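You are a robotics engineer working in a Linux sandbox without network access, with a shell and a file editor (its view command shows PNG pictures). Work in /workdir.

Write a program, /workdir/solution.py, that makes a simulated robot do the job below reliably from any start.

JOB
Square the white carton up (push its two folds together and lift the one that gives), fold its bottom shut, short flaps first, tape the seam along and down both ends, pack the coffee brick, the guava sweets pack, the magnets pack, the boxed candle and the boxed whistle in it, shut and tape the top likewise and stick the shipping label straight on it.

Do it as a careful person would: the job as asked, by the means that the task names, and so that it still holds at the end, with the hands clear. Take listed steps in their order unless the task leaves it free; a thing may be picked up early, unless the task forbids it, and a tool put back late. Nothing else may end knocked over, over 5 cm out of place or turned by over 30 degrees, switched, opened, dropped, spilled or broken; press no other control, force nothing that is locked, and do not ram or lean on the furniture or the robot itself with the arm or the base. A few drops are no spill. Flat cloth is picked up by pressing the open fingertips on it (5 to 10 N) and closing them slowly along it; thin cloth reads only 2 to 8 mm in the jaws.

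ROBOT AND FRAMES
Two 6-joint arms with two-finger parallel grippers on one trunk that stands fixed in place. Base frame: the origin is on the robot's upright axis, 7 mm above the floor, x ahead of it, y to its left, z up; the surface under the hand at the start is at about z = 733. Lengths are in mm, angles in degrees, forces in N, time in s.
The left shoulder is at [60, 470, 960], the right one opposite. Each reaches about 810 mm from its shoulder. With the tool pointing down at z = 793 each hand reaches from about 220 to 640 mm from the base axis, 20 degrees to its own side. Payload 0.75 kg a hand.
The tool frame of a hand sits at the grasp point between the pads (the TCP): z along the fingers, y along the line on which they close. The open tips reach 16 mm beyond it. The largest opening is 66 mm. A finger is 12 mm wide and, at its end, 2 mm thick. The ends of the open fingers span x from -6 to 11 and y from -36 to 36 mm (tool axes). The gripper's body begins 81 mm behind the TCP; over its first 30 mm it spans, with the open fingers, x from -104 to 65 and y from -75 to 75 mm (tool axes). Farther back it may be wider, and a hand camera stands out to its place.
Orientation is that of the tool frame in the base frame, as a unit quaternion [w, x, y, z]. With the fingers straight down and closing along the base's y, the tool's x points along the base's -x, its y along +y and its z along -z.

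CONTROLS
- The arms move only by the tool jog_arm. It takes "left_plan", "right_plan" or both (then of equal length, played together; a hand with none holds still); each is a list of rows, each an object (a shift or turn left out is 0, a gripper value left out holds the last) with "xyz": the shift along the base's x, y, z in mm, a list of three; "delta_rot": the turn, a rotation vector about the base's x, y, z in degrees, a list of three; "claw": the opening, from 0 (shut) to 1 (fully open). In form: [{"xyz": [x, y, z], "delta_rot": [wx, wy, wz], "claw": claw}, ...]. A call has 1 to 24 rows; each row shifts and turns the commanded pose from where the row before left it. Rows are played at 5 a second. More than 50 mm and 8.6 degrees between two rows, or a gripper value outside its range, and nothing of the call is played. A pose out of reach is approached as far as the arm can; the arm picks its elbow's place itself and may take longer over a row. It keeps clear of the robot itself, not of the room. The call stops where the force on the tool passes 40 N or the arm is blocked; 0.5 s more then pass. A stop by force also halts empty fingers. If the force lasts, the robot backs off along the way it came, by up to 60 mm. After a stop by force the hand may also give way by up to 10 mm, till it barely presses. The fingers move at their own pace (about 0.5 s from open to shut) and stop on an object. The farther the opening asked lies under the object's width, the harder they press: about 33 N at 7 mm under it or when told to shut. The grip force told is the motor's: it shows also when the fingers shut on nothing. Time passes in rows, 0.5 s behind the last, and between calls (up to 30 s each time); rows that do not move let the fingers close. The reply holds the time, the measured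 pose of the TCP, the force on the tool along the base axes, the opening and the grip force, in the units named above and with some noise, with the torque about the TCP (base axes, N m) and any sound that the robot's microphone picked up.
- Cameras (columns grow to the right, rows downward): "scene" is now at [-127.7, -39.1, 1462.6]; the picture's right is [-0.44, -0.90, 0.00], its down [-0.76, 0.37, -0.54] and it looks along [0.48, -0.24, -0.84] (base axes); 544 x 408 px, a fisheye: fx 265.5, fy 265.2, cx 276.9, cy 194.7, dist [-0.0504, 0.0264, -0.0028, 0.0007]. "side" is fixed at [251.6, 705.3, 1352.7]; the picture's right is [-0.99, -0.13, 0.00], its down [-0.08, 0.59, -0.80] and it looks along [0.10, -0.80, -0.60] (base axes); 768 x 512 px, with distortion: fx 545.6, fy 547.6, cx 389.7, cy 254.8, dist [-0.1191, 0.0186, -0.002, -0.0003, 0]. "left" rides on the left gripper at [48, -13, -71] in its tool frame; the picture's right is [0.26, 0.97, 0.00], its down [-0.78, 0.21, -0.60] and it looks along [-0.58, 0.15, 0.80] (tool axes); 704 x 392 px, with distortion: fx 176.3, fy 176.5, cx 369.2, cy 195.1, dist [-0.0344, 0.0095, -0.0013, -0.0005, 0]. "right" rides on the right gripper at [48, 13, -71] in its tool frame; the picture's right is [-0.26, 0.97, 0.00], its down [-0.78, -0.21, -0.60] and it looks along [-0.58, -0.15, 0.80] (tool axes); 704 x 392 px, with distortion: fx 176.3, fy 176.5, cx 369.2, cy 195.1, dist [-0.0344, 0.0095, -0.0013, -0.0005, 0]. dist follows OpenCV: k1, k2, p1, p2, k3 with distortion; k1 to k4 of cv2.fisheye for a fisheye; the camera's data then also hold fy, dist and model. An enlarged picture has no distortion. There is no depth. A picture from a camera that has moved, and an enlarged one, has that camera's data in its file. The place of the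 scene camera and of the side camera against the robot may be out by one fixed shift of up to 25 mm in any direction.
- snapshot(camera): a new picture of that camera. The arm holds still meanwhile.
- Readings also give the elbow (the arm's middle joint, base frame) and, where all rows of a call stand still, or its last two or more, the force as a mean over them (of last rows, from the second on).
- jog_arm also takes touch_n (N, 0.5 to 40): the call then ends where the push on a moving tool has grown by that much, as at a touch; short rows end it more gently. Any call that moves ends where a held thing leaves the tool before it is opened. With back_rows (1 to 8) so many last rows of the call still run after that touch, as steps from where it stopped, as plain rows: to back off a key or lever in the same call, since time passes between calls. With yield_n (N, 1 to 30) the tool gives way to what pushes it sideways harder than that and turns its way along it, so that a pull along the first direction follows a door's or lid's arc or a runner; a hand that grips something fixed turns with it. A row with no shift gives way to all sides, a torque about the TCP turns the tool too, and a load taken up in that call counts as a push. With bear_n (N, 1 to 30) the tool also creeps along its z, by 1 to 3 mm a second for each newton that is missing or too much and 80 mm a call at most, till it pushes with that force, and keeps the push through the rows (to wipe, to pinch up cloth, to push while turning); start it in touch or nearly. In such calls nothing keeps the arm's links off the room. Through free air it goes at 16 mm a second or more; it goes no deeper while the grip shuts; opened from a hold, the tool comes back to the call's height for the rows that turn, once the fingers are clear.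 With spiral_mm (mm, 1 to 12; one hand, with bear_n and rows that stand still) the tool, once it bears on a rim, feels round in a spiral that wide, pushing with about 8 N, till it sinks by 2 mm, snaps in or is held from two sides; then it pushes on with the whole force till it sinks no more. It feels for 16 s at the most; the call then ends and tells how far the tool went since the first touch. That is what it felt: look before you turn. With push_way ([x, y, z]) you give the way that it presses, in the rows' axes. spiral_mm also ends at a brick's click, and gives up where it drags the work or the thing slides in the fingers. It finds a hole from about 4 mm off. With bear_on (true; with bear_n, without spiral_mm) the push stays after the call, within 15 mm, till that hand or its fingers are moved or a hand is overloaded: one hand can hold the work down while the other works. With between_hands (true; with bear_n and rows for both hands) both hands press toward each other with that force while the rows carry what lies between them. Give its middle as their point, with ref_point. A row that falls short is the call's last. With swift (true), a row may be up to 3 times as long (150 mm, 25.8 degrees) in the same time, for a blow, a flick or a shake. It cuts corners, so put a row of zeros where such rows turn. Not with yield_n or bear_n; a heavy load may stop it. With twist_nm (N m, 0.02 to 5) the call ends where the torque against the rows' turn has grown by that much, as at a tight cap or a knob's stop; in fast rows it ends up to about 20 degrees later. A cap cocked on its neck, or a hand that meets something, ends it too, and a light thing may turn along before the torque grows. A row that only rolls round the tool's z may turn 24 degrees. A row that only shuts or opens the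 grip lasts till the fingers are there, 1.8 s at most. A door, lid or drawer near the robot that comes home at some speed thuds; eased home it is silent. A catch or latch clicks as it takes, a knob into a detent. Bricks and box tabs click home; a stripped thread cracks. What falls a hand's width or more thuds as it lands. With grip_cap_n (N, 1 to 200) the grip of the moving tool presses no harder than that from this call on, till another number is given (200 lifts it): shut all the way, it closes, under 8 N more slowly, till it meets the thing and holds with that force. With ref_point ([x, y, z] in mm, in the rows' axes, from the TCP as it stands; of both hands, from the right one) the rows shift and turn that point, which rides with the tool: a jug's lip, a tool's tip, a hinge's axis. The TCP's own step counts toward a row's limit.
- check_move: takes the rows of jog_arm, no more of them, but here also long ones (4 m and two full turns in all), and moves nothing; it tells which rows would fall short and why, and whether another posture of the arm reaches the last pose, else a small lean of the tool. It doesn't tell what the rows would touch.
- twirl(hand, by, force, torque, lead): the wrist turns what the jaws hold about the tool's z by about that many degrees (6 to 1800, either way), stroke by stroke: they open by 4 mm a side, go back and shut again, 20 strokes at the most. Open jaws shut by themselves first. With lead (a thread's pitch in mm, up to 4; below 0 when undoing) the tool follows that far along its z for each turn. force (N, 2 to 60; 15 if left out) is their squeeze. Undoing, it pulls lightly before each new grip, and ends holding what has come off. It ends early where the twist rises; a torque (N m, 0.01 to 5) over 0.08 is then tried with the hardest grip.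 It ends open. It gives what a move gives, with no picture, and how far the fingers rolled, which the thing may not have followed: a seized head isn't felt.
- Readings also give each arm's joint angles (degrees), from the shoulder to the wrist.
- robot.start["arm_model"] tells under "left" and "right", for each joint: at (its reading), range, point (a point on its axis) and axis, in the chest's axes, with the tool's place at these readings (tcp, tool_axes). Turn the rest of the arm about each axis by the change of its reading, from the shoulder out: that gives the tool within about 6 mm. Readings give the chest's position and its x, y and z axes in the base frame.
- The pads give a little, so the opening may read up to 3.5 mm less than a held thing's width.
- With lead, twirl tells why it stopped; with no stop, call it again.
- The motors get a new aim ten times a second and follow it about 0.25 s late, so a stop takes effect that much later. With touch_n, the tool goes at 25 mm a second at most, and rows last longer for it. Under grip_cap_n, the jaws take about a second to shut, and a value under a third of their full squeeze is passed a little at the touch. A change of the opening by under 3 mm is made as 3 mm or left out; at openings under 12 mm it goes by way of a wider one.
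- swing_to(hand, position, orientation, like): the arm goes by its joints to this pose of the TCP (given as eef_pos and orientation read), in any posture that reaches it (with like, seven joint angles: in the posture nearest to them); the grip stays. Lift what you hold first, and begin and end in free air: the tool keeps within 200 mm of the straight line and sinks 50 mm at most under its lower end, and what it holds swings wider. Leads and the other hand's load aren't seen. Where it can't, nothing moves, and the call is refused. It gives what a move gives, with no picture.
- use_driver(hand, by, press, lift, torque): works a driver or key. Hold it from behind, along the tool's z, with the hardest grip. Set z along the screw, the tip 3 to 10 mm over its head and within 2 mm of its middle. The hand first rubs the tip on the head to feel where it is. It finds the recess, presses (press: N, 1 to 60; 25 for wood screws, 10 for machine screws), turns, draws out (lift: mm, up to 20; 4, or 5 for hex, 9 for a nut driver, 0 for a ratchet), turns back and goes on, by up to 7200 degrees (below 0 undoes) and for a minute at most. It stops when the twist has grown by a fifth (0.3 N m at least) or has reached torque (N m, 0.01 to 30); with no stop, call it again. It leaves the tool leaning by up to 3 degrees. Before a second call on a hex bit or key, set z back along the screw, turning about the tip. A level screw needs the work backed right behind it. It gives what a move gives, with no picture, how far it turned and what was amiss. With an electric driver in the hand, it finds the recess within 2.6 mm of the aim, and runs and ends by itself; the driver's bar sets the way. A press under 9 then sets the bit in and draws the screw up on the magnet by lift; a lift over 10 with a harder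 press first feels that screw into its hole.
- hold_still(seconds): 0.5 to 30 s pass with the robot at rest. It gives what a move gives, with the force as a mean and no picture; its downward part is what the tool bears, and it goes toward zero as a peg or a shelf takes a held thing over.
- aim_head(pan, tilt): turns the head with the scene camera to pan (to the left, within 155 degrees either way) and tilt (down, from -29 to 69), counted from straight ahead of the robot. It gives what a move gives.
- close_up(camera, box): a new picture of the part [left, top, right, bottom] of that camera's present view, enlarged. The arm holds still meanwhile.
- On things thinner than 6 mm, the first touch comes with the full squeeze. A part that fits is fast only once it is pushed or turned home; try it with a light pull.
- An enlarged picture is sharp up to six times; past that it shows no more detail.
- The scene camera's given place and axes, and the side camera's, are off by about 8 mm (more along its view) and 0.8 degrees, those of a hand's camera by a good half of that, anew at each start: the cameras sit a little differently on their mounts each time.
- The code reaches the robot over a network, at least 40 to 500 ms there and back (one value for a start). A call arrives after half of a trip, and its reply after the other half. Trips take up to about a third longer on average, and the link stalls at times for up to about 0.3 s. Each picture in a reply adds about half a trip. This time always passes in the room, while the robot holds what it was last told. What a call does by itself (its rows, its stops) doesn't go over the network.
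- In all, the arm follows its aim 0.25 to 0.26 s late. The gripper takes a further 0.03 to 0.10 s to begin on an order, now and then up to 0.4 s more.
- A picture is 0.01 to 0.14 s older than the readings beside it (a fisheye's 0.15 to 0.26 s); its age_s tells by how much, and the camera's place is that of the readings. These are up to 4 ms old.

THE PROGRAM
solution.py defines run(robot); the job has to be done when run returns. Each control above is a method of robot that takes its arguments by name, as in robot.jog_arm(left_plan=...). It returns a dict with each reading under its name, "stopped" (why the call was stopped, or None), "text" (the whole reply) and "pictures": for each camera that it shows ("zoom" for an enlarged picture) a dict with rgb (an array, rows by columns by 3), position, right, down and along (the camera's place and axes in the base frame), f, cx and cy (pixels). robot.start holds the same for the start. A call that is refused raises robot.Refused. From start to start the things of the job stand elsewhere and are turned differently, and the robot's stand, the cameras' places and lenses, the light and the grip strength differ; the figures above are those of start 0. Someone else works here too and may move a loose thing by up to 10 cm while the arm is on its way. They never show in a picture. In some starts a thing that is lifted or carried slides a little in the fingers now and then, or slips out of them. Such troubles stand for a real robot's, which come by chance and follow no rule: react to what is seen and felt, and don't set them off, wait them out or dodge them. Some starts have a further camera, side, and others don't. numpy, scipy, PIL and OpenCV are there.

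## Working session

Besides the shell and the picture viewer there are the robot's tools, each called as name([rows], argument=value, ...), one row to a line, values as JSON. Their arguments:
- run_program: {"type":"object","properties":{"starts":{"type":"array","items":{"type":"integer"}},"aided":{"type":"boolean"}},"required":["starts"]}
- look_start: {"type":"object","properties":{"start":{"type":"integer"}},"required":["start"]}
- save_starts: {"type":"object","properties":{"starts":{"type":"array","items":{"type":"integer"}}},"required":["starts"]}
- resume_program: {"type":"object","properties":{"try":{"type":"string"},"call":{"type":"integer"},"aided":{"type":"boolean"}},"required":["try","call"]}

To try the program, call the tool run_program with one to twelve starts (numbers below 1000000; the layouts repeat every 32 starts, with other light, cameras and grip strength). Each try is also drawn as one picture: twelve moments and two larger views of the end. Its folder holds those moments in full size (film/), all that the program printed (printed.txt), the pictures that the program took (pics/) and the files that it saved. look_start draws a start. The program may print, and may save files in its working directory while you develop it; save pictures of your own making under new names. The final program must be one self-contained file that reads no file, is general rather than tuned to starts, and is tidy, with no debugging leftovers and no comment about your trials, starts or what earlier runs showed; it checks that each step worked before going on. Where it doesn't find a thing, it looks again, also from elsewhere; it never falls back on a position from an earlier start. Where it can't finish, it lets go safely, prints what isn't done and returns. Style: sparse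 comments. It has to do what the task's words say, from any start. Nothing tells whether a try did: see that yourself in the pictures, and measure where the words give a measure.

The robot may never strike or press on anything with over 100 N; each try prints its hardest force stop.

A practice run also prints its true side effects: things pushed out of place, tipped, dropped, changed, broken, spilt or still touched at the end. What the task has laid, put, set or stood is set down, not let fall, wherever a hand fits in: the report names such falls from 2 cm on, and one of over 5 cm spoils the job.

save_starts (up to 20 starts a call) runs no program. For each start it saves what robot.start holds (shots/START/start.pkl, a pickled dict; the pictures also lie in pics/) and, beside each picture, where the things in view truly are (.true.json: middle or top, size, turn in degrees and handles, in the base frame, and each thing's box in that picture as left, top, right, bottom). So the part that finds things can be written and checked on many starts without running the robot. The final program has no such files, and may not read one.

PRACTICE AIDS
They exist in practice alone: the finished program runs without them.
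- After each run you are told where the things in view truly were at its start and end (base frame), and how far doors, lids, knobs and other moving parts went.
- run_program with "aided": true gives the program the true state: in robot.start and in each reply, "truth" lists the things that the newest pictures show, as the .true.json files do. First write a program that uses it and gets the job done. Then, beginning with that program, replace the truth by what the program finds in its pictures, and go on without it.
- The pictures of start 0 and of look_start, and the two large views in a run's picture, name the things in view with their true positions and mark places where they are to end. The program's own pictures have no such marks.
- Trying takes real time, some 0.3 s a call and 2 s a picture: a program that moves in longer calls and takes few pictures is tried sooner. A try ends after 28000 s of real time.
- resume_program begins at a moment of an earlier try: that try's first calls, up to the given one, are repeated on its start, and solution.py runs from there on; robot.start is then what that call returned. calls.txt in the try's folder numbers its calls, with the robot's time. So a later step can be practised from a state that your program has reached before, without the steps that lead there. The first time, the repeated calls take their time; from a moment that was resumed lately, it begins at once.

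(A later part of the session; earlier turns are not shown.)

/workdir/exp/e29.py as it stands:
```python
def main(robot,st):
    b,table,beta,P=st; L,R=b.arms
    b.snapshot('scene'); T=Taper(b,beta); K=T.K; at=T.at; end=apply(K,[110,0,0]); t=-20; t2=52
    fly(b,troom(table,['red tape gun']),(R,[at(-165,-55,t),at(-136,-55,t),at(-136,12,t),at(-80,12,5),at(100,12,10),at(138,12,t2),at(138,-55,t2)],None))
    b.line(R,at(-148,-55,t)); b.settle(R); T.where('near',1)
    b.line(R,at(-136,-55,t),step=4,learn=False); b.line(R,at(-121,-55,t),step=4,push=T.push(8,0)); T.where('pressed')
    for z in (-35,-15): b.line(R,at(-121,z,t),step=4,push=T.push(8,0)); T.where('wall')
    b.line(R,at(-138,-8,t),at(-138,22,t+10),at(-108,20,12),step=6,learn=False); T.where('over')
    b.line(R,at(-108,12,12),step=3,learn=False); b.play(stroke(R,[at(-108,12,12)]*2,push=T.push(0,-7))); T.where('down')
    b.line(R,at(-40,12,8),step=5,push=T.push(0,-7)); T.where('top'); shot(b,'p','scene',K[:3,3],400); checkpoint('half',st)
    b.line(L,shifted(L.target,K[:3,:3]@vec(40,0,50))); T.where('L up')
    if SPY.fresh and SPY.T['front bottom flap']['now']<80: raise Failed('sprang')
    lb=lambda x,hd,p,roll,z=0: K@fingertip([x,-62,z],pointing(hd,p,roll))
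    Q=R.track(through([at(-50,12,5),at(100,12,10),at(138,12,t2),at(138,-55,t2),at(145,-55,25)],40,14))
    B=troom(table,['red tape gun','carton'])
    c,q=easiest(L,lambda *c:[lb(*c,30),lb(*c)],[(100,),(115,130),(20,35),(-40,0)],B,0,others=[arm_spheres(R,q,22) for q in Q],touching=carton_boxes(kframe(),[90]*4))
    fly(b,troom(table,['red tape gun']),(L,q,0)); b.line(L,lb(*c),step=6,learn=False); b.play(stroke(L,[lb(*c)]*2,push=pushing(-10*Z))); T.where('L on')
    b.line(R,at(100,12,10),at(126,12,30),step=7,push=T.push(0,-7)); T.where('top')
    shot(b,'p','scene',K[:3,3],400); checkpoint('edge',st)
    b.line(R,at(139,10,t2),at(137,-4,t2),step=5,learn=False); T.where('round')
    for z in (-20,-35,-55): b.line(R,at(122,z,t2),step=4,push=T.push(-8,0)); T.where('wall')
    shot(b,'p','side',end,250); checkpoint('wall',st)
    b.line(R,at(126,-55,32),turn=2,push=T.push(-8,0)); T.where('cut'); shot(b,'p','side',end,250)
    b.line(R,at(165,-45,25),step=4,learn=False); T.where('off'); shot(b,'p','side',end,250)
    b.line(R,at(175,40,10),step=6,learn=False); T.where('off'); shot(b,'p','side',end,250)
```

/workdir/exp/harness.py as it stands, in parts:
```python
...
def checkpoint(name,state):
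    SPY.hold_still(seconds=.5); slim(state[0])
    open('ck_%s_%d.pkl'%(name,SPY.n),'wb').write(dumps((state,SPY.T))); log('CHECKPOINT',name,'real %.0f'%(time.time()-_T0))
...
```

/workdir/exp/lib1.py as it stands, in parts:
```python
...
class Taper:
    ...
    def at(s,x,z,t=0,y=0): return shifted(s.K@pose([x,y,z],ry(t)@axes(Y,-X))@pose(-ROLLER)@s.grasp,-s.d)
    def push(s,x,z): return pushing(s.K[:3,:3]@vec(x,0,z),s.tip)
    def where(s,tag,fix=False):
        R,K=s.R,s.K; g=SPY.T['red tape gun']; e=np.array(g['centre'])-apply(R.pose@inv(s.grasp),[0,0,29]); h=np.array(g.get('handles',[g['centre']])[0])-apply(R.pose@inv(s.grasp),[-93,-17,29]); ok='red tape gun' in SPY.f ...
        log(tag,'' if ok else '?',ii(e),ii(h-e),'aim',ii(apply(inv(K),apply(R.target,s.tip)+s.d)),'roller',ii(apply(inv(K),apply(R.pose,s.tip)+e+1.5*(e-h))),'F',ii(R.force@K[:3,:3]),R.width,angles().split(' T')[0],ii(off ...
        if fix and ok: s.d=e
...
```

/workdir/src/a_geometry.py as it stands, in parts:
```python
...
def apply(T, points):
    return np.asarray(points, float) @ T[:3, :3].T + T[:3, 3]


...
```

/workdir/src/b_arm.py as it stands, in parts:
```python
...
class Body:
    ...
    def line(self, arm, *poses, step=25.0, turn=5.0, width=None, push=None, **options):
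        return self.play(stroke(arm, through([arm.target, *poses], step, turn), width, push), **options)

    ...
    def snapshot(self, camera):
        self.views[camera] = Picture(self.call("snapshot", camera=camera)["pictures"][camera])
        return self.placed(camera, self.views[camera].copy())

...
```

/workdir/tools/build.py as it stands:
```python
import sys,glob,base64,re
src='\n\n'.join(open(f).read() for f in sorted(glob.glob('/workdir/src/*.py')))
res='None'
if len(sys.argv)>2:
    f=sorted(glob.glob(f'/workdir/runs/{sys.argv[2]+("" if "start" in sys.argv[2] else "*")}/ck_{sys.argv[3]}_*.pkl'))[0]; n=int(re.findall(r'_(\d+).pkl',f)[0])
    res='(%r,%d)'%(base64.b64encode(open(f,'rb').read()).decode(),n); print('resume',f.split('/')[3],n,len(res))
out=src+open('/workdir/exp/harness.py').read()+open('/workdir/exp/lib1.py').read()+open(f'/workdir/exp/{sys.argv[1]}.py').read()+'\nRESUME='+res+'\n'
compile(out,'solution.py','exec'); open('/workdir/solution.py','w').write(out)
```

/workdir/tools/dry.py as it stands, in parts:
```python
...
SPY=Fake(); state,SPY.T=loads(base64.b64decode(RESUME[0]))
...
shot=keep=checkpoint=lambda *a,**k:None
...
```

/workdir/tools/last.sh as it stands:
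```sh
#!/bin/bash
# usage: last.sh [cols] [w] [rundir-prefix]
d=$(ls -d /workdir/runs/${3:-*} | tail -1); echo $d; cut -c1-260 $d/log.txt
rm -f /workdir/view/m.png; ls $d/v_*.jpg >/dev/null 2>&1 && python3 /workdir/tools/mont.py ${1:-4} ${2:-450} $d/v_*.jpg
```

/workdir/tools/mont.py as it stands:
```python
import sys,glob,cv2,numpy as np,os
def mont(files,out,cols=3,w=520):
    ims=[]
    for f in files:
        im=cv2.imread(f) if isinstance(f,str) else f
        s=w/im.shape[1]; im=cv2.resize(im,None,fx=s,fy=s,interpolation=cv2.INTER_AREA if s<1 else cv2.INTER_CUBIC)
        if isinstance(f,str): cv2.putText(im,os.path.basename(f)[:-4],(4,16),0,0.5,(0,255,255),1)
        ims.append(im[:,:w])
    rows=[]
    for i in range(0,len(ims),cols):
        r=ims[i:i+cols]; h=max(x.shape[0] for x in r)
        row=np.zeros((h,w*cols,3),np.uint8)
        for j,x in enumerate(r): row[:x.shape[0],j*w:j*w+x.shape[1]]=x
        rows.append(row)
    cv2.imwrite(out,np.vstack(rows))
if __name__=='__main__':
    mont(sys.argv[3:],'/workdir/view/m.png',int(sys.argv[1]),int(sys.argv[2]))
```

```bash
cd /workdir && tools/last.sh 3 480
```

```text
/workdir/runs/070_start22
149 t338 near  (-4 -2 -14) (-1 -1 1) aim (-148 0 -55) roller (-142 -3 -55) F (-1 2 -5) 21.60 W88 B[90 90 90 90] (0 0 0 0)
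151 t341 pressed  (-1 -9 -14) (-4 9 2) aim (-121 0 -55) roller (-136 -3 -55) F (-6 0 -4) 23.00 W88 B[90 90 90 90] (0 0 0 0)
152 t343 wall  (0 -9 -15) (-5 10 2) aim (-121 0 -35) roller (-138 -3 -44) F (-3 0 -10) 23.00 W88 B[90 90 90 90] (0 0 0 0)
153 t346 TEXT ['heard: rip']
153 t346 wall  (-1 -9 -14) (-5 10 1) aim (-121 0 -15) roller (-137 -2 -24) F (-3 0 -10) 23.00 W88 B[90 90 90 90] (0 0 0 0)
155 t354 over  (3 -11 -16) (-3 0 0) aim (-108 0 20) roller (-123 -8 12) F (-3 4 -5) 21.60 W88 B[90 90 90 90] (0 0 0 0)
156 t355 TEXT ['heard: rip']
157 t357 TEXT ['heard: rip']
157 t357 down  (3 -13 -15) (-3 2 -1) aim (-108 0 12) roller (-136 -3 -6) F (-2 0 -1) 21.90 W88 B[90 90 90 90] (0 0 0 0)
158 t360 TEXT ['heard: rip']
158 t360 top  (8 -25 -8) (-9 21 -13) aim (-40 0 12) roller (-124 -5 22) F (-9 5 -2) 26.00 W88 B[90 90 90 90] (0 0 0 0)
160 t362 CHECKPOINT half real 49
161 t364 TEXT ['heard: snap']
161 t364 L up  (5 -7 -24) (-6 -5 2) aim (-40 0 12) roller (-45 -12 -21) F (-4 4 -4) 21.90 W88 B[90 90 90 90] (-49 152 0 5)
161 t364 easiest left (100, 130, 35, 0) 0.21 (36 42 60 56 79 -97)
164 t372 L on  (5 -7 -24) (-6 -5 2) aim (-40 0 12) roller (-45 -12 -21) F (-5 4 -5) 21.90 W88 B[90 90 90 90] (-49 152 0 5)
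165 t378 TEXT ['heard: rip']
166 t381 TEXT ['heard: rip']
166 t381 top  (19 -25 -10) (-14 10 -14) aim (126 0 12) roller (72 -26 24) F (-8 3 -1) 24.60 W88 B[90 90 90 90] (-49 152 0 5)
168 t383 CHECKPOINT edge real 78
169 t388 TEXT ['heard: rip']
169 t388 round  (17 -22 -13) (-5 -1 -1) aim (137 0 -4) roller (104 -23 13) F (5 -2 3) 21.60 W88 B[90 90 90 90] (-49 152 0 5)
170 t390 TEXT ['heard: rip']
170 t390 wall  (15 -25 -7) (-4 1 -5) aim (122 0 -20) roller (60 -24 14) F (11 -5 2) 22.10 W88 B[90 90 90 90] (-49 152 0 5)
171 t392 wall  (15 -27 -3) (-4 3 -11) aim (122 0 -35) roller (55 -22 16) F (4 -2 6) 23.00 W88 B[90 90 90 90] (-50 152 0 5)
172 t394 wall  (17 -28 3) (-7 4 -20) aim (122 0 -55) roller (43 -28 10) F (-2 -1 4) 24.60 W88 B[90 90 90 90] (-50 152 0 5)
174 t396 CHECKPOINT wall real 98
175 t399 TEXT ['heard: rip']
175 t399 cut  (17 -29 -4) (-9 10 -19) aim (126 0 -55) roller (35 -28 -3) F (7 -3 1) 25.10 W88 B[90 90 90 90] (-50 152 0 5)
177 t402 off  (17 -31 -3) (-10 18 -23) aim (165 0 -45) roller (71 -25 6) F (-17 4 -1) 27.10 W88 B[90 90 90 90] (-60 179 0 4)
179 t407 TEXT ['heard: rip']
179 t407 off  (7 -11 -22) (0 1 1) aim (175 0 40) roller (161 -7 21) F (2 0 -7) 21.60 W88 B[90 90 90 90] (-63 190 0 2)
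180 t407 END real 117
```

View /workdir/view/m.png

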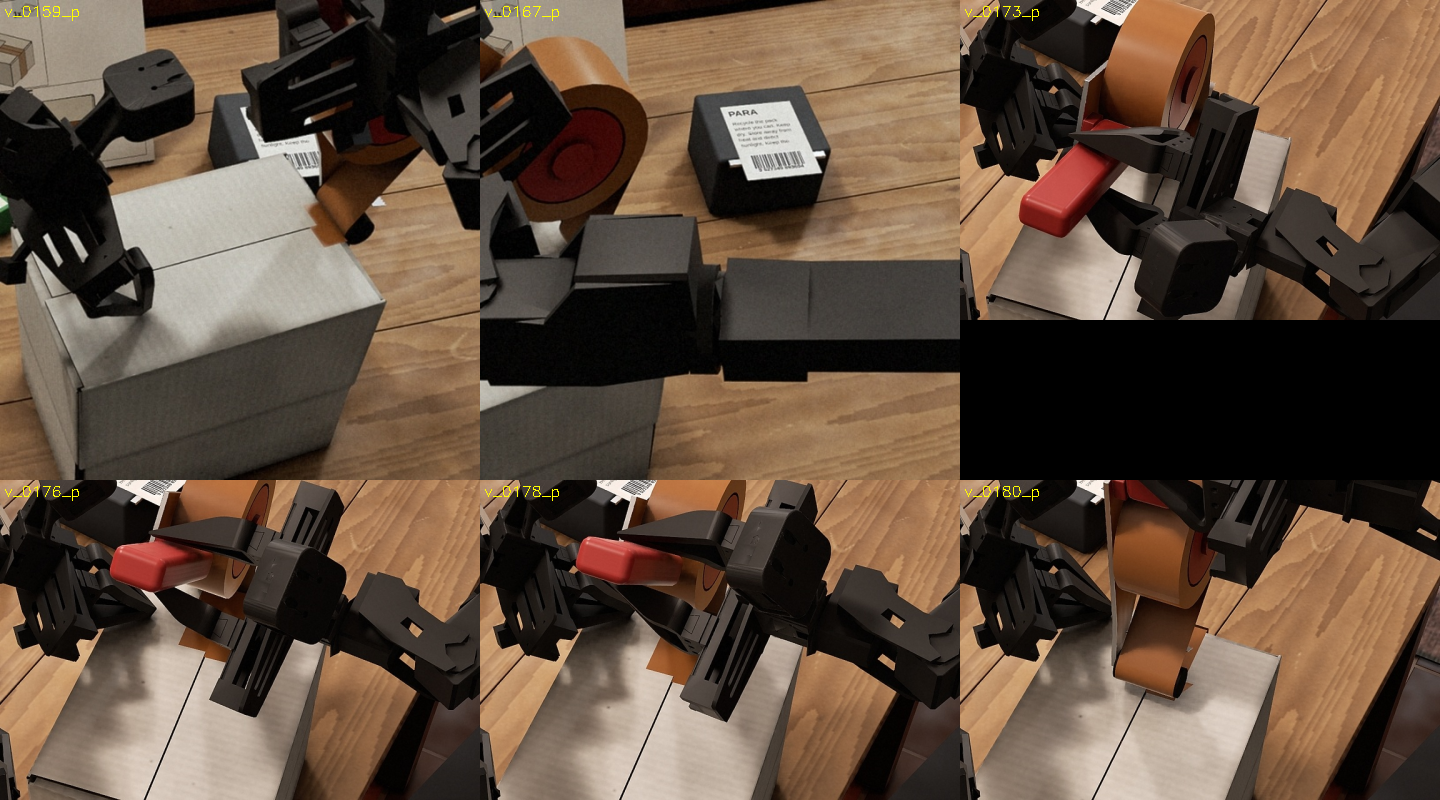

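```bash
cd /workdir && sed -i "s/at(-138,22,t+10),at(-108,20,12)/at(-138,26,t+10),at(-85,24,12)/; s/at(-108,12,12)/at(-85,12,12)/g; s/T.where('down')/T.where('down')\n    if SPY.fresh and err(R)[2]<-8: raise Failed('off')/" exp/e29.py && python3 tools/build.py e29 068_start22 gun && python3 tools/dry.py
```

```text
resume 068_start22 142 28280
dry ok
 24
 calls
 12 t0 easiest left (100, 130, 20, -40) 7.70 (33 45 64 72 81 -67)
```

resume_program(try="068_start22", call=142, aided=true)

```text
start 22: the program ran to its end; ended at 403 s after 34 calls; force stops 0; side effects: order gun is still touched; order carton back bottom is still touched; picture: runs/071_start22/film.png
truly, at the start (base frame, mm): white carton middle [428.0, -30.0, 738.0], turned -93.0 degrees; coffee brick middle [273.0, 204.0, 754.0], turned -102.0 degrees; white carton inside top [383.0, -27.0, 824.0], turned -93.0 degrees; guava sweets pack middle [392.0, 288.0, 751.0], turned 140.0 degrees; magnets pack middle [436.0, 171.0, 748.0], turned 114.0 degrees; boxed candle middle [539.0, 291.0, 755.0], turned -97.0 degrees; boxed whistle middle [613.0, 75.0, 753.0], turned -148.0 degrees; shipping label middle [666.0, -241.0, 811.0], turned -82.0 degrees; white carton back wall middle [420.0, -199.0, 747.0], turned to 178.0 degrees (shut 90.0, open 0.0); white carton back bottom flap middle [326.0, -195.0, 747.0], turned to 0.0 degrees (shut 90.0, open 0.0); white carton back top flap middle [514.0, -204.0, 747.0], turned to 0.0 degrees (shut 90.0, open 0.0); white carton front bottom flap middle [334.0, -25.0, 738.0], turned to 0.0 degrees (shut 90.0, open 0.0); white carton left wall middle [430.0, 6.0, 744.0], turned to 2.0 degrees (shut 90.0, open 0.0); white carton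 left bottom flap middle [340.0, 10.0, 744.0], turned to 0.0 degrees (shut 90.0, open 0.0); white carton front top flap middle [522.0, -34.0, 738.0], turned to 0.0 degrees (shut 90.0, open 0.0); white carton left top flap middle [519.0, 1.0, 744.0], turned to 0.0 degrees (shut 90.0, open 0.0)
truly, at the end (base frame, mm): white carton middle [302.0, -137.0, 872.0], turned -70.0 degrees; coffee brick middle [273.0, 204.0, 754.0], turned -102.0 degrees; white carton inside top [384.0, -107.0, 917.0], turned -70.0 degrees; guava sweets pack middle [392.0, 288.0, 751.0], turned 140.0 degrees; magnets pack middle [436.0, 171.0, 748.0], turned 114.0 degrees; boxed candle middle [539.0, 291.0, 755.0], turned -97.0 degrees; boxed whistle middle [623.0, 80.0, 753.0], turned -139.0 degrees; shipping label middle [666.0, -241.0, 811.0], turned -82.0 degrees; white carton left bottom flap middle [357.0, -37.0, 919.0], turned to 90.0 degrees (shut 90.0, open 0.0); red tape gun middle [343.0, 26.0, 1106.0], turned -66.0 degrees; white carton left wall middle [343.0, 4.0, 872.0], turned to 87.7 degrees (shut 90.0, open 0.0); white carton back bottom flap middle [427.0, -99.0, 923.0], turned to 90.2 degrees (shut 90.0, open 0.0); white carton back wall middle [467.0, -84.0, 872.0], turned to 92.3 degrees (shut 90.0, open 0.0); white carton front bottom flap middle [343.0, -122.0, 923.0], turned to 90.2 degrees (shut 90.0, open 0.0); white carton left top flap middle [343.0, 4.0, 782.0], turned to 0.1 degrees (shut 90.0, open 0.0); white carton back top flap middle [466.0, -85.0, 778.0], turned to 2.1 degrees (shut 90.0, open 0.0)
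truly, parts that move: white carton back wall turns from 90 (shut) to 0 (open) degrees: 178 at the start, 92.3 to 178 on the way, 92.3 at the end; white carton back bottom flap turns from 90 (shut) to 0 (open) degrees: 0 at the start, 0 to 90.3 on the way, 90.2 at the end; white carton back top flap turns from 90 (shut) to 0 (open) degrees: 0 at the start, 0 to 2.1 on the way, 2.1 at the end; white carton front bottom flap turns from 90 (shut) to 0 (open) degrees: 0 at the start, 0 to 90.3 on the way, 90.2 at the end; white carton left wall turns from 90 (shut) to 0 (open) degrees: 2 at the start, 2 to 87.7 on the way, 87.7 at the end; white carton left bottom flap turns from 90 (shut) to 0 (open) degrees: 0 at the start, 0 to 90 on the way, 90 at the end; white carton front top flap turns from 90 (shut) to 0 (open) degrees: 0 at the start, 0 to 0 on the way, 0 at the end; white carton left top flap turns from 90 (shut) to 0 (open) degrees: 0 at the start, 0 to 0.1 on the way, 0.1 at the end
```

```bash
cd /workdir && tools/last.sh 3 480
```

```text
/workdir/runs/071_start22
145 t333 near  (-3 -2 -13) (-2 -1 1) aim (-148 0 -55) roller (-143 -5 -56) F (-1 -6 -7) 21.60 W88 B[90 90 90 90] (0 0 0 0)
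147 t336 pressed  (-1 -10 -15) (-5 10 2) aim (-121 0 -55) roller (-137 -1 -58) F (-5 -4 -7) 23.00 W88 B[90 90 90 90] (0 0 0 0)
148 t338 TEXT ['heard: rip']
148 t338 wall  (0 -10 -15) (-6 11 2) aim (-121 0 -35) roller (-137 -2 -39) F (-4 -1 -10) 23.20 W88 B[90 90 90 90] (0 0 0 0)
149 t341 TEXT ['heard: rip']
149 t341 wall  (1 -10 -14) (-7 11 2) aim (-121 0 -15) roller (-138 -3 -19) F (-3 0 -9) 23.20 W88 B[90 90 90 90] (0 0 0 0)
151 t350 over  (4 -11 -17) (-3 1 0) aim (-85 0 24) roller (-96 -8 17) F (-4 4 -6) 21.60 W88 B[90 90 90 90] (0 0 0 0)
153 t353 TEXT ['heard: rip']
153 t353 down  (5 -10 -16) (-4 -1 0) aim (-85 0 12) roller (-95 -13 13) F (1 -6 11) 21.60 W88 B[90 90 90 90] (0 0 0 0)
154 t355 TEXT ['heard: rip']
154 t355 top  (2 -11 -15) (0 2 -1) aim (-40 0 12) roller (-60 -3 14) F (-4 2 7) 21.60 W88 B[90 90 90 90] (0 0 0 0)
156 t357 CHECKPOINT half real 43
157 t359 L up  (2 -11 -16) (0 1 0) aim (-40 0 12) roller (-58 -4 12) F (-5 2 7) 21.60 W88 B[90 90 90 90] (0 0 0 0)
157 t359 easiest left (100, 130, 20, -40) 9.11 (33 45 64 72 81 -67)
160 t368 L on  (3 -11 -16) (0 1 1) aim (-40 0 12) roller (-58 -4 10) F (-4 1 5) 21.60 W88 B[90 90 90 90] (-1 0 0 0)
161 t373 TEXT ['heard: rip, rip, rip, rip']
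162 t376 TEXT ['heard: rip']
162 t376 top  (8 -14 -13) (0 1 0) aim (126 0 12) roller (106 -6 11) F (-8 5 0) 21.60 W88 B[90 90 90 90] (-1 0 0 0)
164 t378 CHECKPOINT edge real 75
165 t384 round  (11 -17 -9) (1 1 0) aim (137 0 -4) roller (115 -8 11) F (5 -3 2) 21.60 W88 B[90 90 90 90] (-1 0 0 0)
166 t386 TEXT ['heard: rip']
166 t386 wall  (10 -19 -7) (1 2 -1) aim (122 0 -20) roller (72 -12 10) F (10 -5 1) 21.60 W88 B[90 90 90 90] (-1 0 0 0)
167 t388 wall  (9 -19 -3) (2 3 -5) aim (122 0 -35) roller (69 -11 12) F (5 -1 5) 22.30 W88 B[90 90 90 90] (-1 0 0 0)
168 t390 TEXT ['heard: rip']
168 t390 wall  (9 -19 4) (1 6 -15) aim (122 0 -55) roller (64 -11 15) F (3 -1 5) 23.70 W88 B[90 90 90 90] (-1 0 0 0)
170 t392 CHECKPOINT wall real 96
171 t395 TEXT ['heard: rip']
171 t395 cut  (8 -21 4) (0 13 -19) aim (126 0 -55) roller (49 -9 21) F (7 -3 6) 25.30 W88 B[90 90? 90 90] (0 0 0 0)
173 t398 TEXT ['heard: rip']
173 t398 off  (10 -22 4) (-3 20 -21) aim (165 0 -45) roller (96 -7 28) F (-6 2 6) 26.50 W88 B[90 90? 90 90] (0 0 0 0)
175 t403 TEXT ['heard: rip']
175 t403 off  (7 -6 -15) (-1 -4 1) aim (175 0 40) roller (175 -9 31) F (1 0 -8) 22.10 W88 B[90 90? 90 90] (0 0 0 0)
176 t403 END real 116
```

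View /workdir/view/m.png

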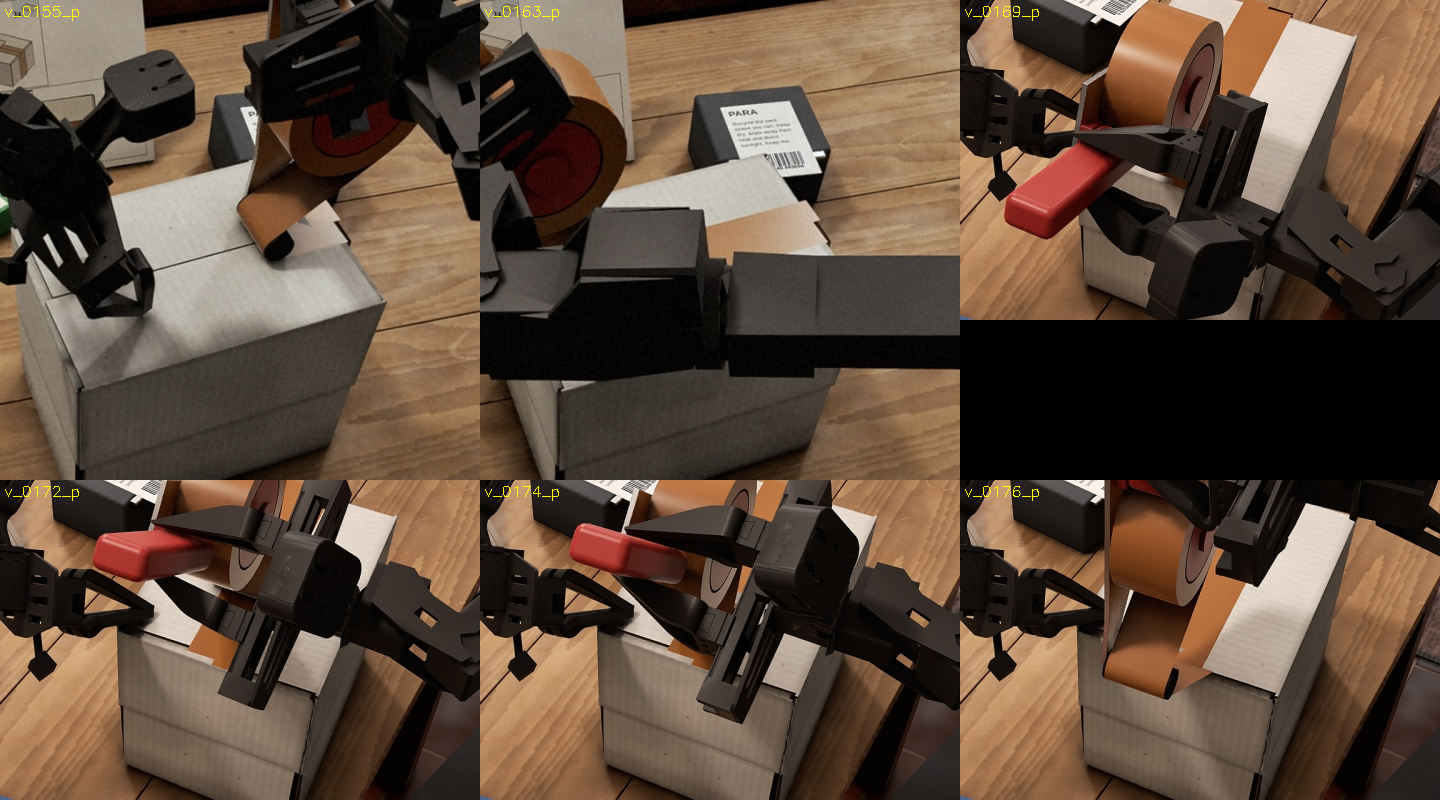

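```bash
cd /workdir; cp exp/e29.py exp/e29full.py; cat > exp/e31.py <<'E'
def main(robot,st):
    b,table,beta,P=st; L,R=b.arms
    b.snapshot('scene'); T=Taper(b,beta,(-3,-2,-13)); K=T.K; at=T.at; end=apply(K,[110,0,-20]); t2=52
    b.line(R,at(150,12,25),step=5,push=T.push(0,-5)); T.where('end')
    b.line(R,at(165,10,30),at(165,-20,38),step=5,learn=False); T.where('round')
    b.line(R,at(140,-25,t2),step=5,learn=False); T.where('in')
    for z in (-25,-42,-60): b.line(R,at(128,z,t2),step=4,push=T.push(-8,0)); T.where('wall')
    shot(b,'p','side',end,250); checkpoint('wall',st)
    for t in (40,30,20): b.line(R,at(128,-60,t),turn=2,push=T.push(-8,0)); T.where('cut%d'%t)
    shot(b,'p','side',end,250)
    b.line(R,at(170,-50,20),step=4,learn=False); T.where('off'); shot(b,'p','side',end,250)
    b.line(R,at(175,50,10),step=6,learn=False); T.where('off'); shot(b,'p','side',end,250); checkpoint('cut',st)
E
python3 tools/build.py e31 071_start22 edge && python3 tools/dry.py -v
```

```text
resume 071_start22 164 28340
0 r 2 [  81.   29.   71.   88.  -62. -106.] min|q4| 62
1 r 17 [  84.   43.   56.   89.  -66. -120.] min|q4| 62
2 r 7 [  85.   48.   53.   87.  -67. -131.] min|q4| 66
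3 r 3 [  84.   45.   58.   86.  -67. -129.] min|q4| 67
4 r 5 [  84.   46.   59.   85.  -67. -126.] min|q4| 67
5 r 5 [  84.   47.   61.   84.  -67. -123.] min|q4| 67
6 r 7 [  82.   39.   71.   83.  -65. -109.] min|q4| 65
7 r 5 [ 81.  32.  80.  81. -63. -96.] min|q4| 63
8 r 6 [ 79.  26.  89.  79. -61. -83.] min|q4| 61
9 r 11 [ 81.  32.  76.  83. -63. -91.] min|q4| 62
10 r 18 [ 79.  22.  72.  91. -60. -96.] min|q4| 60
dry ok
 11
 calls
```

resume_program(try="071_start22", call=164, aided=true)

```text
start 22: the program ran to its end; ended at 412 s after 18 calls; force stops 0; side effects: order gun is still touched; order carton back bottom is still touched; picture: runs/072_start22/film.png
truly, at the start (base frame, mm): white carton middle [428.0, -30.0, 738.0], turned -93.0 degrees; coffee brick middle [273.0, 204.0, 754.0], turned -102.0 degrees; white carton inside top [383.0, -27.0, 824.0], turned -93.0 degrees; guava sweets pack middle [392.0, 288.0, 751.0], turned 140.0 degrees; magnets pack middle [436.0, 171.0, 748.0], turned 114.0 degrees; boxed candle middle [539.0, 291.0, 755.0], turned -97.0 degrees; boxed whistle middle [613.0, 75.0, 753.0], turned -148.0 degrees; shipping label middle [666.0, -241.0, 811.0], turned -82.0 degrees; white carton back wall middle [420.0, -199.0, 747.0], turned to 178.0 degrees (shut 90.0, open 0.0); white carton back bottom flap middle [326.0, -195.0, 747.0], turned to 0.0 degrees (shut 90.0, open 0.0); white carton back top flap middle [514.0, -204.0, 747.0], turned to 0.0 degrees (shut 90.0, open 0.0); white carton front bottom flap middle [334.0, -25.0, 738.0], turned to 0.0 degrees (shut 90.0, open 0.0); white carton left wall middle [430.0, 6.0, 744.0], turned to 2.0 degrees (shut 90.0, open 0.0); white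 carton left bottom flap middle [340.0, 10.0, 744.0], turned to 0.0 degrees (shut 90.0, open 0.0); white carton front top flap middle [522.0, -34.0, 738.0], turned to 0.0 degrees (shut 90.0, open 0.0); white carton left top flap middle [519.0, 1.0, 744.0], turned to 0.0 degrees (shut 90.0, open 0.0)
truly, at the end (base frame, mm): white carton middle [310.0, -146.0, 872.0], turned -67.0 degrees; coffee brick middle [273.0, 204.0, 754.0], turned -102.0 degrees; white carton inside top [390.0, -112.0, 917.0], turned -67.0 degrees; guava sweets pack middle [392.0, 288.0, 751.0], turned 140.0 degrees; magnets pack middle [436.0, 171.0, 748.0], turned 114.0 degrees; boxed candle middle [539.0, 291.0, 755.0], turned -97.0 degrees; boxed whistle middle [623.0, 80.0, 753.0], turned -139.0 degrees; shipping label middle [666.0, -241.0, 811.0], turned -82.0 degrees; white carton left bottom flap middle [359.0, -43.0, 919.0], turned to 89.9 degrees (shut 90.0, open 0.0); red tape gun middle [346.0, 28.0, 1110.0], turned -52.0 degrees; white carton left wall middle [344.0, -3.0, 872.0], turned to 87.8 degrees (shut 90.0, open 0.0); white carton back bottom flap middle [433.0, -101.0, 923.0], turned to 90.2 degrees (shut 90.0, open 0.0); white carton back wall middle [473.0, -84.0, 872.0], turned to 92.2 degrees (shut 90.0, open 0.0); white carton front bottom flap middle [350.0, -129.0, 923.0], turned to 90.2 degrees (shut 90.0, open 0.0); white carton left top flap middle [344.0, -3.0, 782.0], turned to 0.1 degrees (shut 90.0, open 0.0); white carton back top flap middle [471.0, -85.0, 778.0], turned to 1.8 degrees (shut 90.0, open 0.0)
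truly, parts that move: white carton back wall turns from 90 (shut) to 0 (open) degrees: 178 at the start, 92.2 to 178 on the way, 92.2 at the end; white carton back bottom flap turns from 90 (shut) to 0 (open) degrees: 0 at the start, 0 to 90.3 on the way, 90.2 at the end; white carton back top flap turns from 90 (shut) to 0 (open) degrees: 0 at the start, 0 to 2.3 on the way, 1.8 at the end; white carton front bottom flap turns from 90 (shut) to 0 (open) degrees: 0 at the start, 0 to 90.3 on the way, 90.2 at the end; white carton left wall turns from 90 (shut) to 0 (open) degrees: 2 at the start, 2 to 87.8 on the way, 87.8 at the end; white carton left bottom flap turns from 90 (shut) to 0 (open) degrees: 0 at the start, 0 to 90 on the way, 89.9 at the end; white carton front top flap turns from 90 (shut) to 0 (open) degrees: 0 at the start, 0 to 0 on the way, 0 at the end; white carton left top flap turns from 90 (shut) to 0 (open) degrees: 0 at the start, 0 to 0.1 on the way, 0.1 at the end
```

```bash
cd /workdir && tools/last.sh 2 600
```

```text
/workdir/runs/072_start22
166 t380 end  (8 -12 -14) (0 0 1) aim (150 0 12) roller (138 -3 0) F (-9 5 -5) 21.60 W88 B[90 90 90 90] (0 0 0 0)
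167 t385 round  (10 -14 -12) (0 0 0) aim (165 0 -20) roller (152 -7 -20) F (-11 4 -5) 21.60 W88 B[90 90 90 90] (0 0 0 0)
168 t387 in  (9 -15 -13) (2 -1 4) aim (140 0 -25) roller (134 -2 -33) F (-9 4 -4) 22.10 W88 B[90 90 90 90] (0 0 0 0)
169 t389 TEXT ['heard: snap']
169 t389 wall  (8 -12 -24) (4 -10 19) aim (128 0 -25) roller (123 -5 -68) F (17 -5 -4) 25.10 W88 B[90 90 90 90] (1 0 0 0)
170 t391 wall  (8 -12 -24) (5 -11 19) aim (128 0 -42) roller (124 -7 -76) F (7 -1 0) 25.10 W88 B[90 90 90 90] (1 0 0 0)
171 t393 wall  (8 -12 -24) (5 -10 18) aim (128 0 -60) roller (124 -10 -84) F (9 -1 2) 25.10 W88 B[90 90 90 90] (1 -1 0 0)
173 t394 CHECKPOINT wall real 24
174 t397 cut40  (7 -7 -25) (5 -15 17) aim (128 0 -60) roller (139 -10 -87) F (19 -4 1) 25.10 W88 B[90 90? 90 90] (8 -4 0 3)
175 t399 cut30  (2 -2 -25) (10 -17 14) aim (128 0 -60) roller (150 -5 -76) F (16 -4 3) 25.30 W88 B[90 90? 90 90] (7 -5 0 3)
176 t401 cut20  (-2 2 -25) (13 -19 11) aim (128 0 -60) roller (159 -1 -67) F (14 -5 5) 25.50 W88 B[90 90? 90 90] (7 -5 0 3)
178 t405 off  (8 -6 -21) (1 -8 4) aim (170 0 -50) roller (173 -12 -62) F (-9 5 -4) 22.80 W88 B[90 90? 90 90] (7 -5 0 3)
180 t410 off  (9 -5 -21) (-2 -6 3) aim (175 0 50) roller (176 -17 33) F (1 1 -8) 22.30 W88 B[90 90? 90 90] (7 -5 0 3)
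182 t412 CHECKPOINT cut real 50
182 t412 END real 50
```

View /workdir/view/m.png

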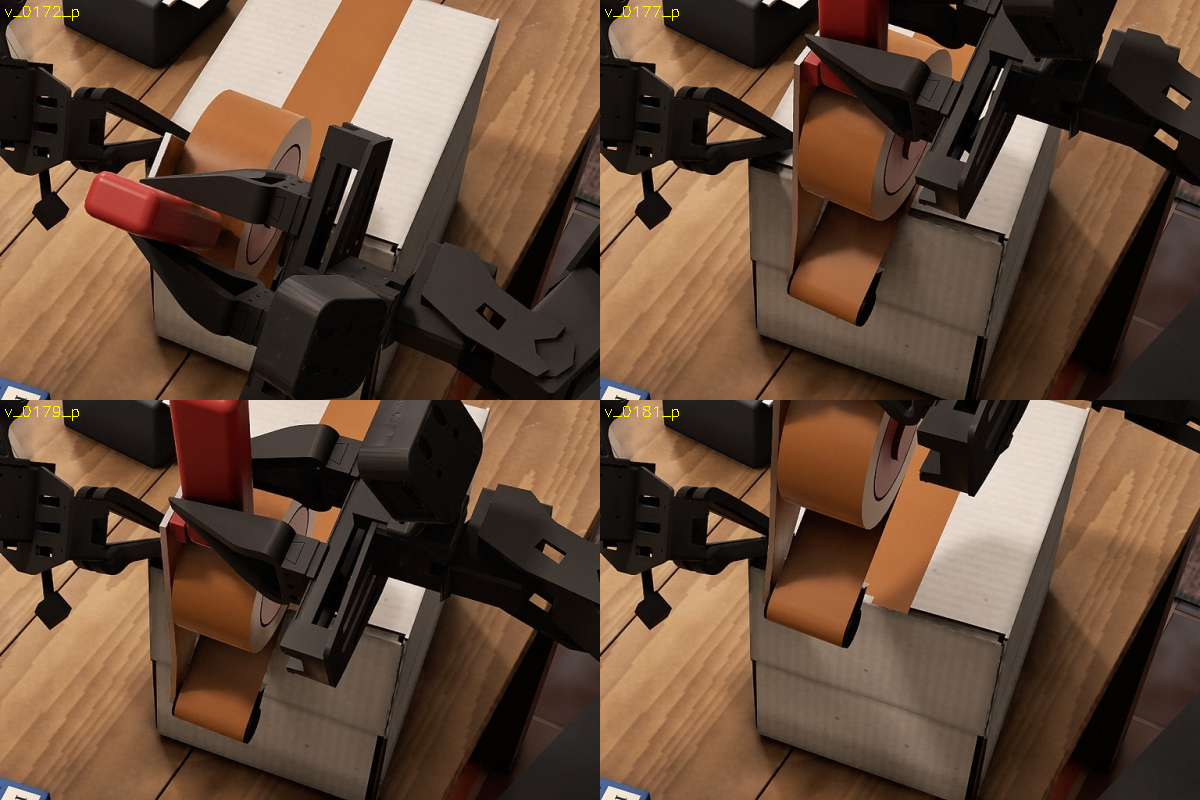

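```bash
cd /workdir && cat > exp/e31.py <<'E'
def main(robot,st):
    b,table,beta,P=st; L,R=b.arms
    b.snapshot('scene'); T=Taper(b,beta,(9,-14,-13)); K=T.K; at=T.at; end=apply(K,[110,0,-20]); t2=62
    b.line(R,at(132,12,25),step=5,push=T.push(0,-5)); T.where('end')
    b.line(R,at(146,10,30),at(146,-20,45),at(143,-50,t2),step=5,learn=False); T.where('round')
    for x in (138,134,130,126,122):
        b.line(R,at(x,-50,t2),step=2,learn=False); T.where('wall')
        if 'heard' in SPY.last['text']: break
    shot(b,'p','side',end,250); checkpoint('wall',st)
    for t in (50,40,30):
        b.line(R,at(x,-50,t),turn=2,learn=False); T.where('cut%d'%t)
        if 'snap' in SPY.last['text']: break
    b.line(R,at(160,-50,30),at(165,50,10),step=6,learn=False); T.where('off'); shot(b,'p','side',end,250); checkpoint('cut',st)
E
python3 tools/build.py e31 071_start22 edge && python3 tools/dry.py -v
```

```text
resume 071_start22 164 28340
0 r 3 [  82.   28.   73.   88.  -63. -105.] min|q4| 62
  File "solution.py", line 1059, in main
    b.line(R,at(146,10,30),at(146,-20,45),at(143,-50,t2),step=5,learn=False); T.where('round')
  File "solution.py", line 350, in line
    return self.play(stroke(arm, through([arm.target, *poses], step, turn), width, push), **options)
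  File "solution.py", line 273, in stroke
    return Stroke(arm, arm.track(poses), width, push)
  File "solution.py", line 261, in __init__
    raise Failed(f"the {arm.name} arm does not reach")
Failed: the right arm does not reach

['1 t0 end ? (20 -20 -17) (-1 10 -6) aim (132 0 12) roller (108 -5 18) F (-8 5 0) 0 W88? B[90? 90? 90? 90?] (0 0 0 0)']
```

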